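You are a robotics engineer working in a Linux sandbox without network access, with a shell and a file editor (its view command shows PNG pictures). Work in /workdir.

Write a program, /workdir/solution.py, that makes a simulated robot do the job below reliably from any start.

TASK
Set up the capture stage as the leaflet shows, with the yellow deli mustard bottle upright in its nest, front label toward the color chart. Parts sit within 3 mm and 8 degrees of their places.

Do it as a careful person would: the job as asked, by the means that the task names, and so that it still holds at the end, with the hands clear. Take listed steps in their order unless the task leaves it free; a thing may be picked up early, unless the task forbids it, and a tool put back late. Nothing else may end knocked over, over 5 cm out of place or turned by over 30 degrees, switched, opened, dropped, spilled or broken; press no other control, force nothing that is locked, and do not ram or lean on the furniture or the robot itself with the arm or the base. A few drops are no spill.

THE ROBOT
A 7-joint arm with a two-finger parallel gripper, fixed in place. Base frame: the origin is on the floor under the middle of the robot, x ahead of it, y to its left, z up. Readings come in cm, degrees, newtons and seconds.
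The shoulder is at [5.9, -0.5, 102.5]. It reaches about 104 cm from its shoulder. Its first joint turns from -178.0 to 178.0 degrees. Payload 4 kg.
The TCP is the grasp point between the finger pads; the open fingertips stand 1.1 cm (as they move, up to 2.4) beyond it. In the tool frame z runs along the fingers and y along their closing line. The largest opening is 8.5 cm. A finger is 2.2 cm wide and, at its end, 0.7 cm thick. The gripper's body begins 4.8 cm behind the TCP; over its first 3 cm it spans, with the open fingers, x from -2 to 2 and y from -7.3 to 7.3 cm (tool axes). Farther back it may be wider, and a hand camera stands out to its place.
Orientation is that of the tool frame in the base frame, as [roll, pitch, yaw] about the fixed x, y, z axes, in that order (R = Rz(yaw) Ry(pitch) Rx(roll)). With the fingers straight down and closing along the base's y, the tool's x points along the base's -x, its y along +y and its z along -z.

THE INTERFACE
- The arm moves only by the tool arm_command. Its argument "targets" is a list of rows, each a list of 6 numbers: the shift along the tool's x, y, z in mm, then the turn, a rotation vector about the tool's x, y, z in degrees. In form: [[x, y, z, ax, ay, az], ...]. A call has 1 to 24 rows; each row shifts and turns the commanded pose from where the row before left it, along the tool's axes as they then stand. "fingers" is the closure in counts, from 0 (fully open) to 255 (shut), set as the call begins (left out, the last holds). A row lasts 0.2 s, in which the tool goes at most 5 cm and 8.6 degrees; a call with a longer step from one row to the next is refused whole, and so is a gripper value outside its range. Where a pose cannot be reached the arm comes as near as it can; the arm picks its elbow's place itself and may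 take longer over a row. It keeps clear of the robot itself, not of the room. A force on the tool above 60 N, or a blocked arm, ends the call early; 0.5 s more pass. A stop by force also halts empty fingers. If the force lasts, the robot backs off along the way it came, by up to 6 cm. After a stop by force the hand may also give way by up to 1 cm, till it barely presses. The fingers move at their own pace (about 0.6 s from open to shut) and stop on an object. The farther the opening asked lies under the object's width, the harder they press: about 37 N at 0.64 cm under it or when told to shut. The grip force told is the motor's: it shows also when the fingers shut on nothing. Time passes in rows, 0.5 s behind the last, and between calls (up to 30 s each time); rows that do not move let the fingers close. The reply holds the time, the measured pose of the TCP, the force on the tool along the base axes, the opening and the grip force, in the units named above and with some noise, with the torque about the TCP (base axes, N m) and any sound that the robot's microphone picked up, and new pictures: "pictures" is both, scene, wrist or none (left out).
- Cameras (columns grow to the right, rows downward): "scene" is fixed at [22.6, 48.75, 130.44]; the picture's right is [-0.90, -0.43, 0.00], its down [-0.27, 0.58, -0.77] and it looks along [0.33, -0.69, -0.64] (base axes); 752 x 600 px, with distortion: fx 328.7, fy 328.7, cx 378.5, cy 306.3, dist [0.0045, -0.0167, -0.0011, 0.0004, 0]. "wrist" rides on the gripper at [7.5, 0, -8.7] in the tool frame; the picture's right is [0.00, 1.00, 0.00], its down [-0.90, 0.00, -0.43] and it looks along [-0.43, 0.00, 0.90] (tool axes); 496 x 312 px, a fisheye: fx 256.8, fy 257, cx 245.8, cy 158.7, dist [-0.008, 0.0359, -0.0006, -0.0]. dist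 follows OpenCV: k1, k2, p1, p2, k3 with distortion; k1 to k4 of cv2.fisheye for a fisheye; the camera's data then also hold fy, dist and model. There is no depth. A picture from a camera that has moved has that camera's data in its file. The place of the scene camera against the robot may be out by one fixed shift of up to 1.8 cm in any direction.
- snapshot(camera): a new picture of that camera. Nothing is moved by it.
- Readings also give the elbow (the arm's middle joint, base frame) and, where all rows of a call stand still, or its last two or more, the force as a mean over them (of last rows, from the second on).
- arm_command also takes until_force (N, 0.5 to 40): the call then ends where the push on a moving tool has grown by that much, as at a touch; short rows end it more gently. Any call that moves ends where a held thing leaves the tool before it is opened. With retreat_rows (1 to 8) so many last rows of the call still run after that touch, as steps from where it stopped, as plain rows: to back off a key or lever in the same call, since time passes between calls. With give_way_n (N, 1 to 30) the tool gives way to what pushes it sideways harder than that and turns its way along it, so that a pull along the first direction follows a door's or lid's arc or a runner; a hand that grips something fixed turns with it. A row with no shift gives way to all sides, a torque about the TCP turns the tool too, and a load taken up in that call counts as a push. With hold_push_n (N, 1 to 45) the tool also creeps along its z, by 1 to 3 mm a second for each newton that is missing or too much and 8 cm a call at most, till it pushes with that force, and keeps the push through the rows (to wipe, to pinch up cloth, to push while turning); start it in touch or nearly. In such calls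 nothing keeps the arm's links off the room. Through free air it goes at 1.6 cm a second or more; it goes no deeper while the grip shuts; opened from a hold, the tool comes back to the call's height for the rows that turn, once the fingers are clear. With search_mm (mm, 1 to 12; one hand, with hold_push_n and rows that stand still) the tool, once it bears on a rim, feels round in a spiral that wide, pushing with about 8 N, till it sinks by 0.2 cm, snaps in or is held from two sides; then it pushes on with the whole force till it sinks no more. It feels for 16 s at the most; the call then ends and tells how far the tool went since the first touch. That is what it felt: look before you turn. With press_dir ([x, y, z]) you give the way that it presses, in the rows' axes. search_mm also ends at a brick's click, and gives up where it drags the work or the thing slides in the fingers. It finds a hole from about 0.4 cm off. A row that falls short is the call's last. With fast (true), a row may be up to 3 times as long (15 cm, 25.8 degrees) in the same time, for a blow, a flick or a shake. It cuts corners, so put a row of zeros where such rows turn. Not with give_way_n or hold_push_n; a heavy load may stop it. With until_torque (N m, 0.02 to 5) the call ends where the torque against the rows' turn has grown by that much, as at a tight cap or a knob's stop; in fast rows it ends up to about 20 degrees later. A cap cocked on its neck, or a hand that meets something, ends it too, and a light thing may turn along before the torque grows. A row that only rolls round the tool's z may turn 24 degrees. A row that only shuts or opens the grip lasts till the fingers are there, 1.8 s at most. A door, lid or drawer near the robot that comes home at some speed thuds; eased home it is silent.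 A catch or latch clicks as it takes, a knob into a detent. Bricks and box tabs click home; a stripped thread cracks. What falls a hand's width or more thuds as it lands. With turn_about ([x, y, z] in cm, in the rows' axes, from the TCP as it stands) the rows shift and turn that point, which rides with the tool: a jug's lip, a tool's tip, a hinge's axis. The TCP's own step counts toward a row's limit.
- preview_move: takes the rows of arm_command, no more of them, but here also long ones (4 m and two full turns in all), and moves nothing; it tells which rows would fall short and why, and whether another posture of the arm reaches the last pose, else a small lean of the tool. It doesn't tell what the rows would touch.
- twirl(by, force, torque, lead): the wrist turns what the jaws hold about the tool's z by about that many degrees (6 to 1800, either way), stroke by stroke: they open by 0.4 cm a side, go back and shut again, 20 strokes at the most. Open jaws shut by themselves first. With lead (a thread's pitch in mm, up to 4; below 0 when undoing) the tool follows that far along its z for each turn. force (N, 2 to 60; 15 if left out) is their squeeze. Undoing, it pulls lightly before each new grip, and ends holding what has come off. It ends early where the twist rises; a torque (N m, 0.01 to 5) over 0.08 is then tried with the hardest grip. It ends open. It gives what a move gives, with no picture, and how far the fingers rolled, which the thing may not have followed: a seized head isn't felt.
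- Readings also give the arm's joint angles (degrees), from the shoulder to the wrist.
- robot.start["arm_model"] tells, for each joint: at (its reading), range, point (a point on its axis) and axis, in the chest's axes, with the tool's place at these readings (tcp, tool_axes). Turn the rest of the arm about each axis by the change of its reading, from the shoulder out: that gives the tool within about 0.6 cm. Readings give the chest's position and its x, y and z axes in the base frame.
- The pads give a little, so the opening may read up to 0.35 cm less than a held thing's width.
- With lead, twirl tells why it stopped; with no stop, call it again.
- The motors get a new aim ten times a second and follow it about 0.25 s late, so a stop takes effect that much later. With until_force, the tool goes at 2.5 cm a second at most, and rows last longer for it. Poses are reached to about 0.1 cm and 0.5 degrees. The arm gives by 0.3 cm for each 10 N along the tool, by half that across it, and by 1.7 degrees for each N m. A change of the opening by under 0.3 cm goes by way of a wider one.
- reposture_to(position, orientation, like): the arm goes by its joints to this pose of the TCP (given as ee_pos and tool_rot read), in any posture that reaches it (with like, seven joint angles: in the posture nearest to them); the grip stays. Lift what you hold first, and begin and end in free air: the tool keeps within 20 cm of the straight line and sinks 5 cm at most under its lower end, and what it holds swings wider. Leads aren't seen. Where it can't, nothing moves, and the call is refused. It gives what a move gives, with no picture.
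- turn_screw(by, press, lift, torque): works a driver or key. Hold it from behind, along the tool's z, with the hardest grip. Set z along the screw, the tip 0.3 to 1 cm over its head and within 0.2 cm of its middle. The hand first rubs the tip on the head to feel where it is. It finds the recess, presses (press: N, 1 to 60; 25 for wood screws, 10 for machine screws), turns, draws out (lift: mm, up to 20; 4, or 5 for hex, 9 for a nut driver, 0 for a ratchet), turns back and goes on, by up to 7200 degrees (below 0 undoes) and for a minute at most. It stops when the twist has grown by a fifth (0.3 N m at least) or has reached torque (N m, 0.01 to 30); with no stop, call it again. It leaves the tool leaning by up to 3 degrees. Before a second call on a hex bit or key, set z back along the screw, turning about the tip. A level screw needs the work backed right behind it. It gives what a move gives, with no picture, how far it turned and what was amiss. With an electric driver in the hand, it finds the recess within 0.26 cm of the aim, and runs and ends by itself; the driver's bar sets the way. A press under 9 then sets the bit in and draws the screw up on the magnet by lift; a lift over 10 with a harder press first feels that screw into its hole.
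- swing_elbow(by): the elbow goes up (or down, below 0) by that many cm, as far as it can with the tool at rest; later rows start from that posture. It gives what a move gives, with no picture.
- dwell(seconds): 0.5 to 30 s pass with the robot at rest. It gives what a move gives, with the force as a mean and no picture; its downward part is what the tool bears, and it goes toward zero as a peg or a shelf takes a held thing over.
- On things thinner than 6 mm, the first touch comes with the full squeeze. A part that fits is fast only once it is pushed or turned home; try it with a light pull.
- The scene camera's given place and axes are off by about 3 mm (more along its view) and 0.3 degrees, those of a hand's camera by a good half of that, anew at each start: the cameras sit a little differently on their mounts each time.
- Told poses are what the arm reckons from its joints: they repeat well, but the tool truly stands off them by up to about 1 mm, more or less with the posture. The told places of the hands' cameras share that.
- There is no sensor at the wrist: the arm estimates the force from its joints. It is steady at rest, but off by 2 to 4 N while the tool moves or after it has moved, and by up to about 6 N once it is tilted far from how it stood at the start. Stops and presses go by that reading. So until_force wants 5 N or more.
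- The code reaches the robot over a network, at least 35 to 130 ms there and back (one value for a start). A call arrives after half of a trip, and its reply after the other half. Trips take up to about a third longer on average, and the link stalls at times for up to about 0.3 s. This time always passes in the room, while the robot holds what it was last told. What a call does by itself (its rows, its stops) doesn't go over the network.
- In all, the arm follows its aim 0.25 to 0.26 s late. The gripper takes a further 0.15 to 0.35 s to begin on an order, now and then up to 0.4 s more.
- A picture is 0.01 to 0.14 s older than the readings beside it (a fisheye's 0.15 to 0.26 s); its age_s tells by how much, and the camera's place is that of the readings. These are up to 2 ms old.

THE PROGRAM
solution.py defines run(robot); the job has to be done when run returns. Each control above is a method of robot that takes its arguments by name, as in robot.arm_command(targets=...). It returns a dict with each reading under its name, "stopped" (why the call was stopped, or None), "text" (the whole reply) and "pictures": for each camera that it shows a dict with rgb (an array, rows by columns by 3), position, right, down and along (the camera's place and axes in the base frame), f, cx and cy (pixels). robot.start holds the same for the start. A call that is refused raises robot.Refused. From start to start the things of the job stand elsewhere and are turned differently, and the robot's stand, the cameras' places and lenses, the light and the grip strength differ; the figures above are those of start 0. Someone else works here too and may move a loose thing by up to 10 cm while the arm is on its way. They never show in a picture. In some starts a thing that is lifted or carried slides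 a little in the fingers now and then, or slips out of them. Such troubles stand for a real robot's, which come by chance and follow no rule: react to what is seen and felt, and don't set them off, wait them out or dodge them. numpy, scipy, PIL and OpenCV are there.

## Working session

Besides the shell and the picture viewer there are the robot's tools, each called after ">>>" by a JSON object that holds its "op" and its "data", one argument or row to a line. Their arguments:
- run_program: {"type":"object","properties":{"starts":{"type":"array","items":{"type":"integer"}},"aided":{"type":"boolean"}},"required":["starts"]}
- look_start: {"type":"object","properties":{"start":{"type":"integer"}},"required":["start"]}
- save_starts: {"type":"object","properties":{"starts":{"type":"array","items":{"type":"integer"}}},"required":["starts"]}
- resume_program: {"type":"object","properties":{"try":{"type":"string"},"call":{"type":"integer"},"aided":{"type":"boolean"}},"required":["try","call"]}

Start 0 reads:
t: 0.0
ee_pos: [36.73, -22.02, 98.32]
tool_rot: [180.0, 0.0, 180.0]
wrist_force: [0.0, 0.0, 0.0]
torque: [0.0, 0.0, 0.0]
opening: 8.51
grip_force: 0.1
joint angles: [-15.6, 13.7, 25.2, 104.0, -6.5, 63.7, -137.1]
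elbow: [15.71, -3.3, 143.3]
chest position: [0.0, 0.0, 102.49]
chest axes: [[1.0, -0.0004, 0.0], [0.0004, 1.0, 0.0], [0.0, 0.0, 1.0]]
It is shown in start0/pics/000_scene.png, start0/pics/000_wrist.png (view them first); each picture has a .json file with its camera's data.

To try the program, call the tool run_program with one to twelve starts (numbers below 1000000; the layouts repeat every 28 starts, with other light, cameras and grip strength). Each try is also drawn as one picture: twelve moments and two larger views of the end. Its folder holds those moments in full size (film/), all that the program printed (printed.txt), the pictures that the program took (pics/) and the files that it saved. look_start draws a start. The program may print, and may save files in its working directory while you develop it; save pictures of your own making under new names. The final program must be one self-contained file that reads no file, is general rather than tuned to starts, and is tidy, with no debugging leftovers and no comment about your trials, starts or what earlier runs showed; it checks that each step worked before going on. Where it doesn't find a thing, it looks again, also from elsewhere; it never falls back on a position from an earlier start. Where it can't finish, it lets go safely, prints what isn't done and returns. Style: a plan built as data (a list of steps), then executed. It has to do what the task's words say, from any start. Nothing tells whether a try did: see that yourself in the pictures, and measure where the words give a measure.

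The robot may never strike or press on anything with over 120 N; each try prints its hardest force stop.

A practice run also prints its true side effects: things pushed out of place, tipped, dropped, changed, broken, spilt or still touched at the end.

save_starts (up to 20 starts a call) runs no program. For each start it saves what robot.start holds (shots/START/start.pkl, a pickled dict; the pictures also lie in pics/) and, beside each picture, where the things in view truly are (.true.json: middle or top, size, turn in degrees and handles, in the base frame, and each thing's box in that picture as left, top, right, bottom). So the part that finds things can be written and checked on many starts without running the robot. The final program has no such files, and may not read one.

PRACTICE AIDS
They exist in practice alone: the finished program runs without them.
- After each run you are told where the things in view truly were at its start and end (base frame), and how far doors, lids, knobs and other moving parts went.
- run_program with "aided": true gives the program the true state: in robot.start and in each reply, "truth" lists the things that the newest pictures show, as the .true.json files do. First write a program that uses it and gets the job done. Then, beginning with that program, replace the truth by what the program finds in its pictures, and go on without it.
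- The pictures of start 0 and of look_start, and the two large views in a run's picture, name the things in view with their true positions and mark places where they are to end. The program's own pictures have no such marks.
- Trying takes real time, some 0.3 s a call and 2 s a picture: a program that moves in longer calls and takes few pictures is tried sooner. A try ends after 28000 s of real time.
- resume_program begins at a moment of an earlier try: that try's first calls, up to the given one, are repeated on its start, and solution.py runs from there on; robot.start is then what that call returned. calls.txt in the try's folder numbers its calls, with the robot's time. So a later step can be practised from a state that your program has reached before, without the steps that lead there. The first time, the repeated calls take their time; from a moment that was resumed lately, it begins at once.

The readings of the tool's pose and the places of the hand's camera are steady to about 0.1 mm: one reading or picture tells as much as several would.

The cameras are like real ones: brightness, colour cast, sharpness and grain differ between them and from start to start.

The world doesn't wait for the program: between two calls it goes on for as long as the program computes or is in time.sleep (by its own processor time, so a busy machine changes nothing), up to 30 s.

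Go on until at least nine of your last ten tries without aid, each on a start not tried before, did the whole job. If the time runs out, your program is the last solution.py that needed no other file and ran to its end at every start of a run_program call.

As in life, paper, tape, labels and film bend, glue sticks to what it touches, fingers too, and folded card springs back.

```bash
cd /workdir; ls -laR . | head -50; cat start0/pics/*.json; nproc; free -g
```

```text
.:
total 16
drwxr-xr-x  4 agent agent 4096 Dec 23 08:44 .
drwxr-xr-x 22 root  root  4096 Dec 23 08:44 ..
drwxr-xr-x  2 agent agent 4096 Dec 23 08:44 pics
drwxr-xr-x  3 agent agent 4096 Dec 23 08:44 start0

./pics:
total 8
drwxr-xr-x 2 agent agent 4096 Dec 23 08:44 .
drwxr-xr-x 4 agent agent 4096 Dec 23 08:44 ..

./start0:
total 12
drwxr-xr-x 3 agent agent 4096 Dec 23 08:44 .
drwxr-xr-x 4 agent agent 4096 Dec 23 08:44 ..
drwxr-xr-x 2 agent agent 4096 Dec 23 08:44 pics

./start0/pics:
total 812
drwxr-xr-x 2 agent agent   4096 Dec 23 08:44 .
drwxr-xr-x 3 agent agent   4096 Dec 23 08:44 ..
-rw-r--r-- 1 agent agent    273 Jan  1  1970 000_scene.json
-rw-r--r-- 1 agent agent 552804 Jan  1  1970 000_scene.png
-rw-r--r-- 1 agent agent    267 Jan  1  1970 000_wrist.json
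-rw-r--r-- 1 agent agent 261482 Jan  1  1970 000_wrist.png
{"position": [22.6, 48.75, 130.44], "right": [-0.9038, -0.428, 0.0], "down": [-0.2749, 0.5806, -0.7664], "along": [0.328, -0.6927, -0.6423], "f": 328.7, "cx": 378.5, "cy": 306.3, "fy": 328.7, "dist": [0.0045, -0.0167, -0.0011, 0.0004, 0], "model": "radial", "age_s": 0.088}{"position": [29.2, -21.99, 106.97], "right": [0.0002, 1.0, 0.0003], "down": [0.9027, -0.0003, 0.4303], "along": [0.4303, 0.0001, -0.9027], "f": 256.8, "cx": 245.8, "cy": 158.7, "fy": 257.0, "dist": [-0.008, 0.0359, -0.0006, -0.0], "model": "fisheye", "age_s": 0.181}2
               total        used        free      shared  buff/cache   available
Mem:               3           0           3           0           0           3
Swap:              0           0           0
```

View /workdir/start0/pics/000_scene.png

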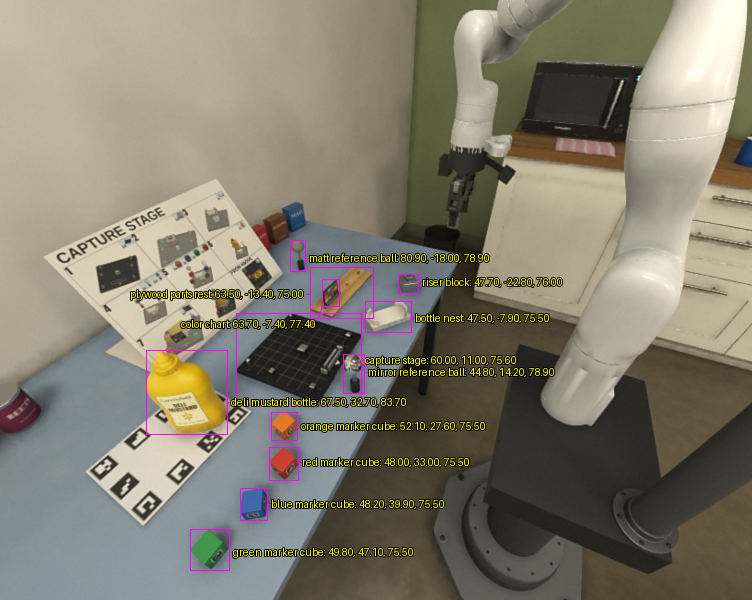

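View /workdir/start0/pics/000_wrist.png

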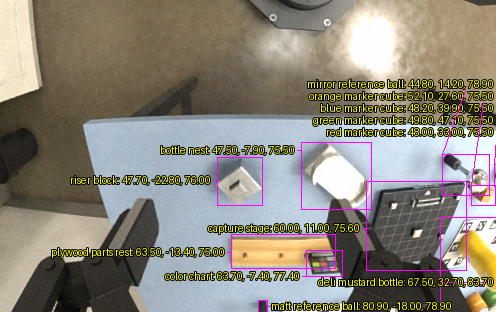

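>>> {"op": "save_starts", "data": {
  "starts": [0,1,2,3,4,5,6,7,8,9,10,11,12,13]
}}

```text
shots/0: start.pkl, pics/000_scene.true.json, pics/000_wrist.true.json
shots/1: start.pkl, pics/000_scene.true.json, pics/000_wrist.true.json
shots/2: start.pkl, pics/000_scene.true.json, pics/000_wrist.true.json
shots/3: start.pkl, pics/000_scene.true.json, pics/000_wrist.true.json
shots/4: start.pkl, pics/000_scene.true.json, pics/000_wrist.true.json
shots/5: start.pkl, pics/000_scene.true.json, pics/000_wrist.true.json
shots/6: start.pkl, pics/000_scene.true.json, pics/000_wrist.true.json
shots/7: start.pkl, pics/000_scene.true.json, pics/000_wrist.true.json
shots/8: start.pkl, pics/000_scene.true.json, pics/000_wrist.true.json
shots/9: start.pkl, pics/000_scene.true.json, pics/000_wrist.true.json
shots/10: start.pkl, pics/000_scene.true.json, pics/000_wrist.true.json
shots/11: start.pkl, pics/000_scene.true.json, pics/000_wrist.true.json
shots/12: start.pkl, pics/000_scene.true.json, pics/000_wrist.true.json
shots/13: start.pkl, pics/000_scene.true.json, pics/000_wrist.true.json
```

>>> {"op": "look_start", "data": {
  "start": 1
}}

```text
t: 0.0
ee_pos: [28.21, 36.33, 104.78]
tool_rot: [-180.0, 0.0, -180.0]
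wrist_force: [0.0, 0.0, 0.0]
torque: [0.0, 0.0, 0.0]
opening: 8.51
grip_force: 0.1
joint angles: [57.8, 16.5, -0.8, 86.5, 0.2, 76.9, 121.3]
elbow: [12.8, 9.77, 142.79]
chest position: [-0.0, -0.0, 102.49]
chest axes: [[1.0, -0.0004, 0.0], [0.0004, 1.0, 0.0], [0.0, 0.0, 1.0]]
pictures: runs/002_start1/pics/000_scene.png, runs/002_start1/pics/000_wrist.png
```

```bash
cd /workdir; ls -R shots/0 runs; cat shots/0/pics/000_scene.true.json; echo; cat shots/0/pics/000_wrist.true.json; python3 -c "
import pickle
s=pickle.load(open('shots/0/start.pkl','rb'))
for k,v in s.items():
    if k=='pictures':
        for c,p in v.items(): print(c,{a:(b if a!='rgb' else b.shape) for a,b in p.items()})
    else: print(k,v)
"; python3 -c "import cv2,scipy,numpy,sys;print(cv2.__version__,scipy.__version__,numpy.__version__,sys.version)"; pip list 2>/dev/null
```

```text
runs:
002_start1

runs/002_start1:
pics

runs/002_start1/pics:
000_scene.json
000_scene.png
000_wrist.json
000_wrist.png

shots/0:
pics
start.pkl

shots/0/pics:
000_scene.json
000_scene.png
000_scene.true.json
000_wrist.json
000_wrist.png
000_wrist.true.json
{"time_s": 0.0, "things": [{"name": "capture stage", "centre": [60.0, 11.0, 75.6], "size": [20.0, 20.0, 3.2], "yaw": -88.0, "tilt": 0, "foot_top_z": [74.0, 77.2], "box": [236, 313, 361, 404]}, {"name": "riser block", "centre": [47.7, -22.8, 76.0], "size": [4.6, 4.6, 4.1], "yaw": 38.0, "tilt": 0, "foot_top_z": [74.0, 78.1], "box": [398, 274, 418, 293]}, {"name": "bottle nest", "centre": [47.5, -7.9, 75.5], "size": [10.6, 5.6, 3.0], "yaw": -130.0, "tilt": 0, "foot_top_z": [74.0, 77.0], "box": [365, 301, 411, 332]}, {"name": "deli mustard bottle", "centre": [67.5, 32.7, 83.7], "size": [9.1, 5.5, 18.6], "yaw": -144.0, "tilt": 0, "foot_top_z": [74.4, 93.0], "box": [146, 350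, 227, 434]}, {"name": "red marker cube", "centre": [48.0, 33.0, 75.5], "size": [3.0, 3.0, 3.0], "yaw": 170.0, "tilt": 0, "foot_top_z": [74.0, 77.0], "box": [269, 447, 298, 480]}, {"name": "green marker cube", "centre": [49.8, 47.1, 75.5], "size": [3.0, 3.0, 3.0], "yaw": 83.0, "tilt": 0, "foot_top_z": [74.0, 77.0], "box": [190, 529, 229, 570]}, {"name": "blue marker cube", "centre": [48.2, 39.9, 75.5], "size": [3.0, 3.0, 3.0], "yaw": -145.0, "tilt": 0, "foot_top_z": [74.0, 77.0], "box": [240, 488, 267, 520]}, {"name": "orange marker cube", "centre": [52.1, 27.6, 75.5], "size": [3.0, 3.0, 3.0], "yaw": 80.0, "tilt": 0, "foot_top_z": [74.0, 77.0], "box": [271, 412, 297, 440]}, {"name": "matt reference ball", "centre": [80.9, -18.0, 78.9], "size": [3.8, 3.8, 9.8], "yaw": 122.0, "tilt": 0, "foot_top_z": [74.0, 83.8], "box": [290, 240, 305, 271]}, {"name": "mirror reference ball", "centre": [44.8, 14.2, 78.9], "size": [3.8, 3.8, 9.8], "yaw": -104.0, "tilt": 0, "foot_top_z": [74.0, 83.8], "box": [343, 354, 364, 393]}, {"name": "color chart", "centre": [63.7, -7.4, 77.4], "size": [6.4, 0.4, 5.0], "yaw": -92.0, "tilt": 0, "foot_top_z": [74.9, 79.9], "box": [322, 279, 339, 306]}, {"name": "plywood parts rest", "centre": [63.5, -13.4, 75.0], "size": [22.0, 7.0, 2.1], "yaw": -92.0, "tilt": 0, "foot_top_z": [74.0, 76.1], "box": [310, 267, 373, 318]}]}
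{"time_s": 0.0, "things": [{"name": "capture stage", "centre": [60.0, 11.0, 75.6], "size": [20.0, 20.0, 3.2], "yaw": -88.0, "tilt": 0, "foot_top_z": [74.0, 77.2], "box": [366, 181, 466, 270]}, {"name": "riser block", "centre": [47.7, -22.8, 76.0], "size": [4.6, 4.6, 4.1], "yaw": 38.0, "tilt": 0, "foot_top_z": [74.0, 78.1], "box": [217, 157, 262, 205]}, {"name": "bottle nest", "centre": [47.5, -7.9, 75.5], "size": [10.6, 5.6, 3.0], "yaw": -130.0, "tilt": 0, "foot_top_z": [74.0, 77.0], "box": [301, 142, 371, 209]}, {"name": "deli mustard bottle", "centre": [67.5, 32.7, 83.7], "size": [9.1, 5.5, 18.6], "yaw": -144.0, "tilt": 0, "foot_top_z": [74.4, 93.0], "box": [440, 217, 532, 329]}, {"name": "red marker cube", "centre": [48.0, 33.0, 75.5], "size": [3.0, 3.0, 3.0], "yaw": 170.0, "tilt": 0, "foot_top_z": [74.0, 77.0], "box": [494, 164, 516, 186]}, {"name": "green marker cube", "centre": [49.8, 47.1, 75.5], "size": [3.0, 3.0, 3.0], "yaw": 83.0, "tilt": 0, "foot_top_z": [74.0, 77.0], "box": [524, 171, 541, 190]}, {"name": "blue marker cube", "centre": [48.2, 39.9, 75.5], "size": [3.0, 3.0, 3.0], "yaw": -145.0, "tilt": 0, "foot_top_z": [74.0, 77.0], "box": [512, 163, 529, 187]}, {"name": "orange marker cube", "centre": [52.1, 27.6, 75.5], "size": [3.0, 3.0, 3.0], "yaw": 80.0, "tilt": 0, "foot_top_z": [74.0, 77.0], "box": [471, 185, 495, 205]}, {"name": "matt reference ball", "centre": [80.9, -18.0, 78.9], "size": [3.8, 3.8, 9.8], "yaw": 122.0, "tilt": 0, "foot_top_z": [74.0, 83.8], "box": [258, 300, 267, 317]}, {"name": "mirror reference ball", "centre": [44.8, 14.2, 78.9], "size": [3.8, 3.8, 9.8], "yaw": -104.0, "tilt": 0, "foot_top_z": [74.0, 83.8], "box": [442, 154, 489, 195]}, {"name": "color chart", "centre": [63.7, -7.4, 77.4], "size": [6.4, 0.4, 5.0], "yaw": -92.0, "tilt":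 0, "foot_top_z": [74.9, 79.9], "box": [306, 250, 342, 276]}, {"name": "plywood parts rest", "centre": [63.5, -13.4, 75.0], "size": [22.0, 7.0, 2.1], "yaw": -92.0, "tilt": 0, "foot_top_z": [74.0, 76.1], "box": [231, 234, 335, 268]}]}stopped None
text t: 0.0
ee_pos: [36.73, -22.02, 98.32]
tool_rot: [180.0, 0.0, 180.0]
wrist_force: [0.0, 0.0, 0.0]
torque: [0.0, 0.0, 0.0]
opening: 8.51
grip_force: 0.1
joint angles: [-15.6, 13.7, 25.2, 104.0, -6.5, 63.7, -137.1]
elbow: [15.71, -3.3, 143.3]
chest position: [0.0, 0.0, 102.49]
chest axes: [[1.0, -0.0004, 0.0], [0.0004, 1.0, 0.0], [0.0, 0.0, 1.0]]
t 0.0
ee_pos [36.73, -22.02, 98.32]
tool_rot [180.0, 0.0, 180.0]
wrist_force [0.0, 0.0, 0.0]
torque [0.0, 0.0, 0.0]
opening 8.51
grip_force 0.1
joint angles [-15.6, 13.7, 25.2, 104.0, -6.5, 63.7, -137.1]
elbow [15.71, -3.3, 143.3]
chest position [0.0, 0.0, 102.49]
chest axes [[1.0, -0.0004, 0.0], [0.0004, 1.0, 0.0], [0.0, 0.0, 1.0]]
scene {'position': array([ 22.6 ,  48.75, 130.44]), 'right': array([-0.9038, -0.428 ,  0.    ]), 'down': array([-0.2749,  0.5806, -0.7664]), 'along': array([ 0.328 , -0.6927, -0.6423]), 'f': 328.7, 'cx': 378.5, 'cy': 306.3, 'fy': 328.7, 'dist': array([ 0.0045, -0.0167, -0.0011,  0.0004,  0.    ]), 'model': 'radial', 'age_s': 0.088, 'rgb': (600, 752, 3)}
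wrist {'position': array([ 29.2 , -21.99, 106.97]), 'right': array([2.e-04, 1.e+00, 3.e-04]), 'down': array([ 9.027e-01, -3.000e-04,  4.303e-01]), 'along': array([ 4.303e-01,  1.000e-04, -9.027e-01]), 'f': 256.8, 'cx': 245.8, 'cy': 158.7, 'fy': 257.0, 'dist': array([-0.008 ,  0.0359, -0.0006, -0.    ]), 'model': 'fisheye', 'age_s': 0.181, 'rgb': (312, 496, 3)}
arm_model {'at': [-15.55, 13.72, 25.17, 104.03, -6.45, 63.66, -137.06], 'range': [[-175.0, 175.0], [-126.0, 126.0], [-175.0, 175.0], [2.0, 145.0], [-175.0, 175.0], [-117.0, 117.0], [-175.0, 175.0]], 'point': [[6.0, 0.0, -12.84], [5.86, -0.52, 0.0], [10.49, -2.47, 20.44], [15.7, -3.32, 40.81], [29.78, -15.57, 31.5], [36.74, -22.02, 26.8], [36.75, -22.01, 10.05]], 'axis': [[0.0, 0.0, 1.0], [0.2681, 0.9634, 0.0], [-0.2284, 0.0636, -0.9715], [0.6407, 0.7611, -0.1008], [-0.6558, 0.6108, 0.4437], [0.6815, 0.7318, -0.0002], [0.0001, 0.0002, 1.0]], 'slides': [False, False, False, False, False, False, False], 'tcp': [36.75, -22.02, -4.15], 'tool_axes': [[-1.0, 0.0004, 0.0001], [0.0004, 1.0, -0.0002], [-0.0001, -0.0002, -1.0]]}
4.12.0 1.16.1 2.3.5 3.13.15 (main, Aug  5 2026, 12:25:43) [GCC 15.3.0]
```

View /workdir/runs/002_start1/pics/000_scene.png

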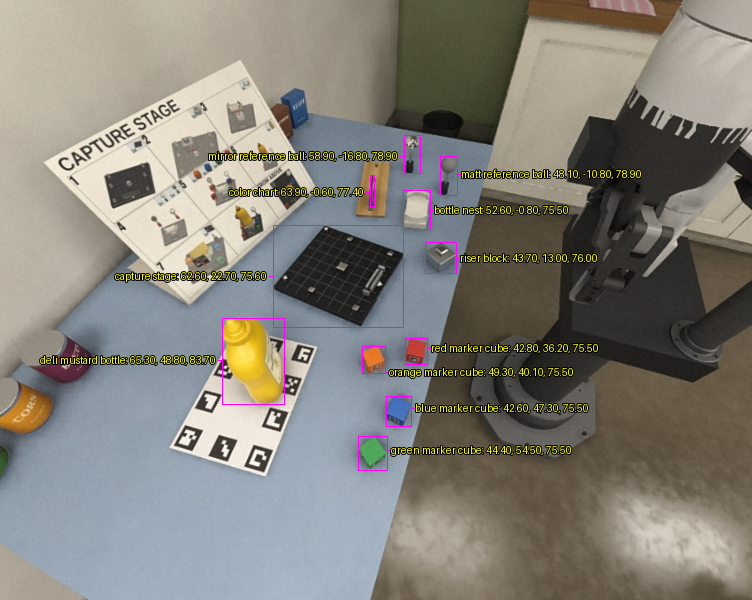

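>>> {"op": "save_starts", "data": {
  "starts": [14,15,16,17,18,19,20,21,22,23,24,25,26,27]
}}

```text
shots/14: start.pkl, pics/000_scene.true.json, pics/000_wrist.true.json
shots/15: start.pkl, pics/000_scene.true.json, pics/000_wrist.true.json
shots/16: start.pkl, pics/000_scene.true.json, pics/000_wrist.true.json
shots/17: start.pkl, pics/000_scene.true.json, pics/000_wrist.true.json
shots/18: start.pkl, pics/000_scene.true.json, pics/000_wrist.true.json
shots/19: start.pkl, pics/000_scene.true.json, pics/000_wrist.true.json
shots/20: start.pkl, pics/000_scene.true.json, pics/000_wrist.true.json
shots/21: start.pkl, pics/000_scene.true.json, pics/000_wrist.true.json
shots/22: start.pkl, pics/000_scene.true.json, pics/000_wrist.true.json
shots/23: start.pkl, pics/000_scene.true.json, pics/000_wrist.true.json
shots/24: start.pkl, pics/000_scene.true.json, pics/000_wrist.true.json
shots/25: start.pkl, pics/000_scene.true.json, pics/000_wrist.true.json
shots/26: start.pkl, pics/000_scene.true.json, pics/000_wrist.true.json
shots/27: start.pkl, pics/000_scene.true.json, pics/000_wrist.true.json
```

```bash
cd /workdir; mkdir -p tmp; cat > tmp/mont.py <<'E'
import pickle,cv2,numpy as np,json
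for g in range(7):
    ims=[]
    for s in range(g*4,g*4+4):
        d=pickle.load(open(f'shots/{s}/start.pkl','rb'))
        im=d['scene']['rgb'][:,:,::-1].copy()
        im=cv2.resize(im,(752,600))
        cv2.putText(im,str(s),(10,30),0,1,(0,0,255),2)
        ims.append(im)
    cv2.imwrite(f'tmp/m{g}.png',np.vstack([np.hstack(ims[:2]),np.hstack(ims[2:])]))
for s in range(28):
    d=pickle.load(open(f'shots/{s}/start.pkl','rb'))
    t=json.load(open(f'shots/{s}/pics/000_scene.true.json'))['things']
    print(s,d['ee_pos'],d['scene']['position'],d['scene']['rgb'].shape,d['scene']['f'],d['wrist']['rgb'].shape,d['wrist']['f'],d['chest position'],len(t))
    print('    ',' '.join(f"{x['name'].split()[0][:4]}({x['centre'][0]:.0f},{x['centre'][1]:.0f},{x['yaw']:.0f})" for x in t), t[0]['foot_top_z'])
E
python3 tmp/mont.py
```

```text
Traceback (most recent call last):
  File "/workdir/tmp/mont.py", line 6, in <module>
    im=d['scene']['rgb'][:,:,::-1].copy()
       ~^^^^^^^^^
KeyError: 'scene'
```

```bash
cd /workdir; sed -i "s/d\['scene'\]/d['pictures']['scene']/g; s/d\['wrist'\]/d['pictures']['wrist']/g" tmp/mont.py; python3 tmp/mont.py
```

```text
0 [36.73, -22.02, 98.32] [ 22.6   48.75 130.44] (600, 752, 3) 328.7 (312, 496, 3) 256.8 [0.0, 0.0, 102.49] 12
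     capt(60,11,-88) rise(48,-23,38) bott(48,-8,-130) deli(68,33,-144) red(48,33,170) gree(50,47,83) blue(48,40,-145) oran(52,28,80) matt(81,-18,122) mirr(45,14,-104) colo(64,-7,-92) plyw(64,-13,-92) [74.0, 77.2]
1 [28.21, 36.33, 104.78] [ 40.34  64.02 130.02] (600, 752, 3) 343.3 (312, 496, 3) 256.8 [-0.0, -0.0, 102.49] 11
     capt(63,23,-97) rise(44,13,146) bott(53,-1,-80) deli(65,49,-61) red(43,36,-175) gree(44,54,-35) blue(43,47,-97) oran(49,40,131) matt(48,-11,-9) mirr(59,-17,-34) colo(64,-1,-76) [74.0, 77.2]
2 [45.31, 7.47, 107.55] [ 40.37  63.67 130.35] (600, 752, 3) 381.4 (312, 496, 3) 256.8 [-0.01, -0.0, 102.49] 12
     capt(60,11,-91) rise(51,-31,50) bott(50,-9,-89) deli(69,32,60) red(43,20,-95) gree(52,36,-161) blue(46,7,-155) oran(49,30,-161) matt(45,1,164) mirr(73,-8,7) colo(61,-7,-82) plyw(62,-12,-82) [74.0, 77.2]
3 [51.67, -0.46, 99.6] [  6.05  48.8  130.65] (600, 752, 3) 325.6 (312, 496, 3) 256.8 [0.01, -0.01, 102.47] 12
     capt(57,12,-84) rise(44,-10,-4) bott(51,-10,-82) deli(66,30,174) red(51,54,-59) gree(54,33,72) blue(46,40,48) oran(75,20,-173) matt(78,2,-93) mirr(46,-28,40) colo(63,-6,-90) plyw(63,-12,-90) [74.0, 77.2]
4 [53.99, 6.22, 99.83] [  5.94 -48.7  130.66] (600, 752, 3) 372.1 (312, 496, 3) 256.8 [0.02, 0.0, 102.48] 14
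     capt(59,13,-90) rise(73,-6,15) bott(47,-8,-65) deli(68,32,-66) red(43,36,100) gree(47,28,153) blue(50,36,-107) oran(54,57,92) matt(70,-28,-99) mirr(62,-26,-124) colo(63,-4,-86) plyw(64,-10,-86) capt(93,9,-93) smal(65,40,-83) [74.0, 77.2]
5 [44.37, 12.02, 107.0] [ 41.15 -63.88 146.77] (600, 752, 3) 333.1 (312, 496, 3) 256.8 [-0.02, 0.01, 102.47] 12
     capt(68,16,-93) rise(51,-18,154) bott(52,-4,-47) deli(69,34,40) red(52,30,42) gree(58,60,-167) blue(54,23,-45) oran(56,44,19) matt(78,-4,70) mirr(48,12,40) colo(68,-1,-90) plyw(68,-7,-90) [74.0, 77.2]
6 [44.44, 27.5, 105.74] [  6.23  64.53 146.27] (600, 752, 3) 369.9 (312, 496, 3) 256.8 [-0.01, 0.0, 102.48] 12
     capt(64,13,-96) rise(47,-23,43) bott(47,1,-99) deli(71,34,-113) red(49,27,84) gree(52,37,15) blue(49,49,26) oran(44,19,-13) matt(73,-25,51) mirr(48,-11,-162) colo(62,-10,-96) smal(70,40,-89) [74.0, 77.2]
7 [42.99, -2.1, 107.45] [ 22.64 -48.73 130.4 ] (600, 752, 3) 398.4 (312, 496, 3) 256.8 [0.0, -0.02, 102.48] 11
     capt(65,7,-90) rise(58,-26,155) bott(64,-14,-108) deli(78,32,96) red(54,24,145) gree(61,36,31) blue(61,46,-173) oran(63,25,155) matt(78,-23,-33) mirr(55,-10,-71) colo(74,-16,-83) [74.0, 77.2]
8 [36.94, 31.73, 107.34] [ 40.63  49.64 129.95] (600, 752, 3) 321.8 (312, 496, 3) 256.8 [-0.01, 0.0, 102.5] 12
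     capt(55,18,-2) rise(55,-18,-92) bott(53,-1,17) deli(64,42,-64) red(52,40,40) gree(48,34,-108) blue(52,64,-155) oran(52,48,20) matt(63,-23,-149) mirr(74,-4,91) colo(66,0,-89) smal(64,42,-89) [74.0, 77.2]
9 [27.58, 41.06, 99.73] [  6.18 -48.85 130.79] (600, 752, 3) 331.1 (312, 496, 3) 256.8 [-0.0, 0.0, 102.48] 12
     capt(53,22,-94) rise(52,-19,-149) bott(45,2,-90) deli(56,39,2) red(36,12,102) gree(41,46,16) blue(57,66,49) oran(41,40,-25) matt(38,-20,-111) mirr(53,0,-54) colo(66,4,-92) smal(59,48,-103) [74.0, 77.2]
10 [50.65, -19.68, 102.75] [ 22.89  49.16 130.18] (600, 752, 3) 344.8 (312, 496, 3) 256.8 [-0.0, -0.01, 102.48] 12
     capt(63,24,-96) rise(45,-3,-15) bott(53,-1,-88) deli(63,51,130) red(47,42,-147) gree(46,49,154) blue(44,59,86) oran(48,25,-138) matt(75,-6,-169) mirr(55,8,21) colo(68,1,-100) plyw(67,-5,-100) [74.0, 77.2]
11 [21.83, 40.47, 103.04] [ 21.9  -48.61 146.36] (600, 752, 3) 375.3 (312, 496, 3) 256.8 [-0.01, -0.02, 102.48] 11
     capt(61,23,-91) rise(65,-18,-87) bott(48,3,-88) deli(62,39,9) red(44,34,-122) gree(43,52,-116) blue(44,46,-119) oran(50,56,173) matt(61,-6,-86) mirr(72,7,-132) colo(62,6,-87) [74.0, 77.2]
12 [37.72, 26.34, 99.52] [ 40.39 -48.91 146.12] (600, 752, 3) 381.9 (312, 496, 3) 256.8 [0.0, -0.01, 102.47] 13
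     capt(52,23,-86) rise(73,-6,17) bott(47,2,-62) deli(55,39,-167) red(44,56,-12) gree(44,44,96) blue(46,63,42) oran(42,50,81) matt(57,-3,59) mirr(41,-13,23) colo(59,4,-91) smal(57,48,-93) plyw(59,-2,-91) [74.0, 77.2]
13 [47.57, -26.35, 102.03] [ 23.17  64.4  146.37] (600, 752, 3) 352.6 (312, 496, 3) 256.8 [0.03, 0.01, 102.45] 12
     capt(60,10,14) rise(51,-23,131) bott(48,-12,-29) deli(67,34,-65) red(46,30,160) gree(52,27,-137) blue(44,1,70) oran(77,37,-90) matt(70,-8,-29) mirr(79,-22,-64) colo(63,-11,-90) plyw(63,-17,-90) [74.0, 77.2]
14 [36.12, 28.45, 101.71] [ 40.74 -63.67 130.63] (600, 752, 3) 368.2 (312, 496, 3) 256.8 [0.01, -0.02, 102.46] 11
     capt(62,18,92) rise(81,9,13) bott(54,-2,101) deli(73,39,-176) red(59,51,-148) gree(49,52,13) blue(58,44,-163) oran(51,39,134) matt(61,-13,44) mirr(54,-13,175) colo(71,-2,-75) [74.0, 77.2]
15 [45.16, 8.66, 107.58] [  6.42  49.73 130.52] (600, 752, 3) 371.7 (312, 496, 3) 256.8 [-0.0, -0.01, 102.48] 12
     capt(60,27,-93) rise(44,22,105) bott(50,3,34) deli(64,47,127) red(45,55,-116) gree(47,66,109) blue(46,40,20) oran(51,49,98) matt(66,-17,31) mirr(76,18,54) colo(63,9,-90) plyw(63,3,-90) [74.0, 77.2]
16 [49.82, -21.68, 101.04] [ 22.05 -48.66 130.4 ] (600, 752, 3) 334.0 (312, 496, 3) 256.8 [-0.01, 0.02, 102.49] 12
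     capt(57,18,-92) rise(66,3,89) bott(43,-2,-53) deli(59,37,77) red(45,36,-164) gree(43,43,-52) blue(40,10,44) oran(46,66,-66) matt(57,-23,41) mirr(46,-16,-128) colo(58,-1,-90) plyw(58,-7,-90) [74.0, 77.2]
17 [35.19, 29.59, 102.39] [ 40.28 -63.33 130.98] (600, 752, 3) 374.1 (312, 496, 3) 256.8 [0.01, -0.01, 102.48] 11
     capt(69,13,-90) rise(53,7,133) bott(59,-7,6) deli(74,30,131) red(63,44,-140) gree(68,57,72) blue(63,32,136) oran(55,25,-63) matt(64,-16,-38) mirr(87,-12,177) colo(73,-9,-90) [74.0, 77.2]
18 [45.8, 3.76, 104.64] [ 22.55 -63.66 130.43] (600, 752, 3) 339.9 (312, 496, 3) 256.8 [-0.0, -0.01, 102.49] 13
     capt(54,13,-90) rise(42,-21,-155) bott(47,-10,-100) deli(56,35,-24) red(40,4,-3) gree(49,57,-144) blue(40,47,-106) oran(69,23,39) matt(38,-10,-148) mirr(69,-15,-98) colo(58,-6,-91) plyw(58,-12,-91) capt(84,12,-86) [74.0, 77.2]
19 [45.15, -30.11, 103.19] [  5.63  63.87 146.36] (600, 752, 3) 351.6 (312, 496, 3) 256.8 [0.01, 0.02, 102.48] 12
     capt(56,13,-92) rise(73,-10,122) bott(48,-8,151) deli(60,34,177) red(45,35,113) gree(65,57,-40) blue(44,47,-146) oran(43,29,29) matt(50,-25,74) mirr(64,-16,54) colo(62,-5,-88) plyw(62,-11,-88) [74.0, 77.2]
20 [45.28, -8.16, 105.0] [ 22.93  49.11 130.24] (600, 752, 3) 350.6 (312, 496, 3) 256.8 [-0.01, 0.01, 102.48] 12
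     capt(65,6,-88) rise(54,-35,24) bott(54,-12,-87) deli(71,26,110) red(48,34,-15) gree(52,24,-102) blue(48,44,-103) oran(51,16,160) matt(49,0,-144) mirr(62,-17,21) colo(71,-15,-91) plyw(71,-21,-91) [74.0, 77.2]
21 [41.3, 10.32, 108.82] [ 22.59 -63.35 131.18] (600, 752, 3) 330.2 (312, 496, 3) 256.8 [0.0, 0.01, 102.49] 12
     capt(54,26,-91) rise(39,20,75) bott(46,6,-54) deli(56,45,1) red(38,43,-150) gree(39,55,-67) blue(70,36,-179) oran(44,69,42) matt(67,3,1) mirr(37,6,48) colo(58,8,-92) plyw(57,3,-92) [74.0, 77.2]
22 [32.1, 32.92, 107.47] [  6.01 -49.14 146.28] (600, 752, 3) 338.1 (312, 496, 3) 256.8 [0.0, 0.0, 102.48] 11
     capt(69,12,-88) rise(75,-30,7) bott(52,-1,-64) deli(60,36,100) red(58,61,-152) gree(52,22,163) blue(51,15,141) oran(49,39,7) matt(73,-20,-136) mirr(56,-26,-167) colo(66,-5,-89) [74.0, 77.2]
23 [45.82, -4.13, 105.44] [ 39.96 -63.81 146.25] (600, 752, 3) 366.6 (312, 496, 3) 256.8 [0.01, 0.0, 102.48] 12
     capt(64,9,-93) rise(54,-31,-84) bott(54,-10,-110) deli(69,28,61) red(58,41,163) gree(64,48,-72) blue(49,12,166) oran(50,25,-61) matt(56,-24,113) mirr(80,-10,23) colo(67,-13,-90) plyw(67,-19,-90) [74.0, 77.2]
24 [44.65, 11.13, 105.61] [  6.06 -49.01 130.53] (600, 752, 3) 396.9 (312, 496, 3) 256.8 [0.0, 0.01, 102.48] 11
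     capt(63,9,-91) rise(51,-36,140) bott(55,-11,73) deli(74,36,-1) red(49,0,-88) gree(60,47,-94) blue(48,33,-156) oran(58,29,90) matt(75,-18,156) mirr(61,-23,-132) colo(68,-11,-90) [74.0, 77.2]
25 [43.04, 0.51, 107.32] [ 22.21  63.86 146.12] (600, 752, 3) 345.9 (312, 496, 3) 256.8 [0.01, -0.0, 102.48] 12
     capt(62,8,-95) rise(46,-30,121) bott(45,-12,-90) deli(58,34,-78) red(47,2,50) gree(73,25,69) blue(49,41,131) oran(56,53,155) matt(82,-21,-49) mirr(55,-9,87) colo(63,-11,-90) plyw(63,-17,-90) [74.0, 77.2]
26 [44.85, 0.64, 107.75] [  5.5   63.98 146.1 ] (600, 752, 3) 347.0 (312, 496, 3) 256.8 [-0.0, -0.0, 102.48] 12
     capt(61,18,-83) rise(57,-23,-61) bott(48,-5,-94) deli(64,36,-121) red(48,49,-27) gree(45,27,71) blue(48,64,115) oran(51,33,-107) matt(73,3,-87) mirr(79,-11,177) colo(65,-1,-91) plyw(65,-7,-91) [74.0, 77.2]
27 [44.73, 30.82, 104.56] [ 22.18 -63.5  146.52] (600, 752, 3) 360.7 (312, 496, 3) 256.8 [0.0, -0.02, 102.48] 12
     capt(53,16,-89) rise(43,-24,38) bott(40,-3,-94) deli(60,40,-75) red(41,50,37) gree(41,39,-15) blue(38,29,-43) oran(53,63,-176) matt(69,-10,65) mirr(38,7,-3) colo(56,-1,-85) smal(60,40,-100) [74.0, 77.2]
```

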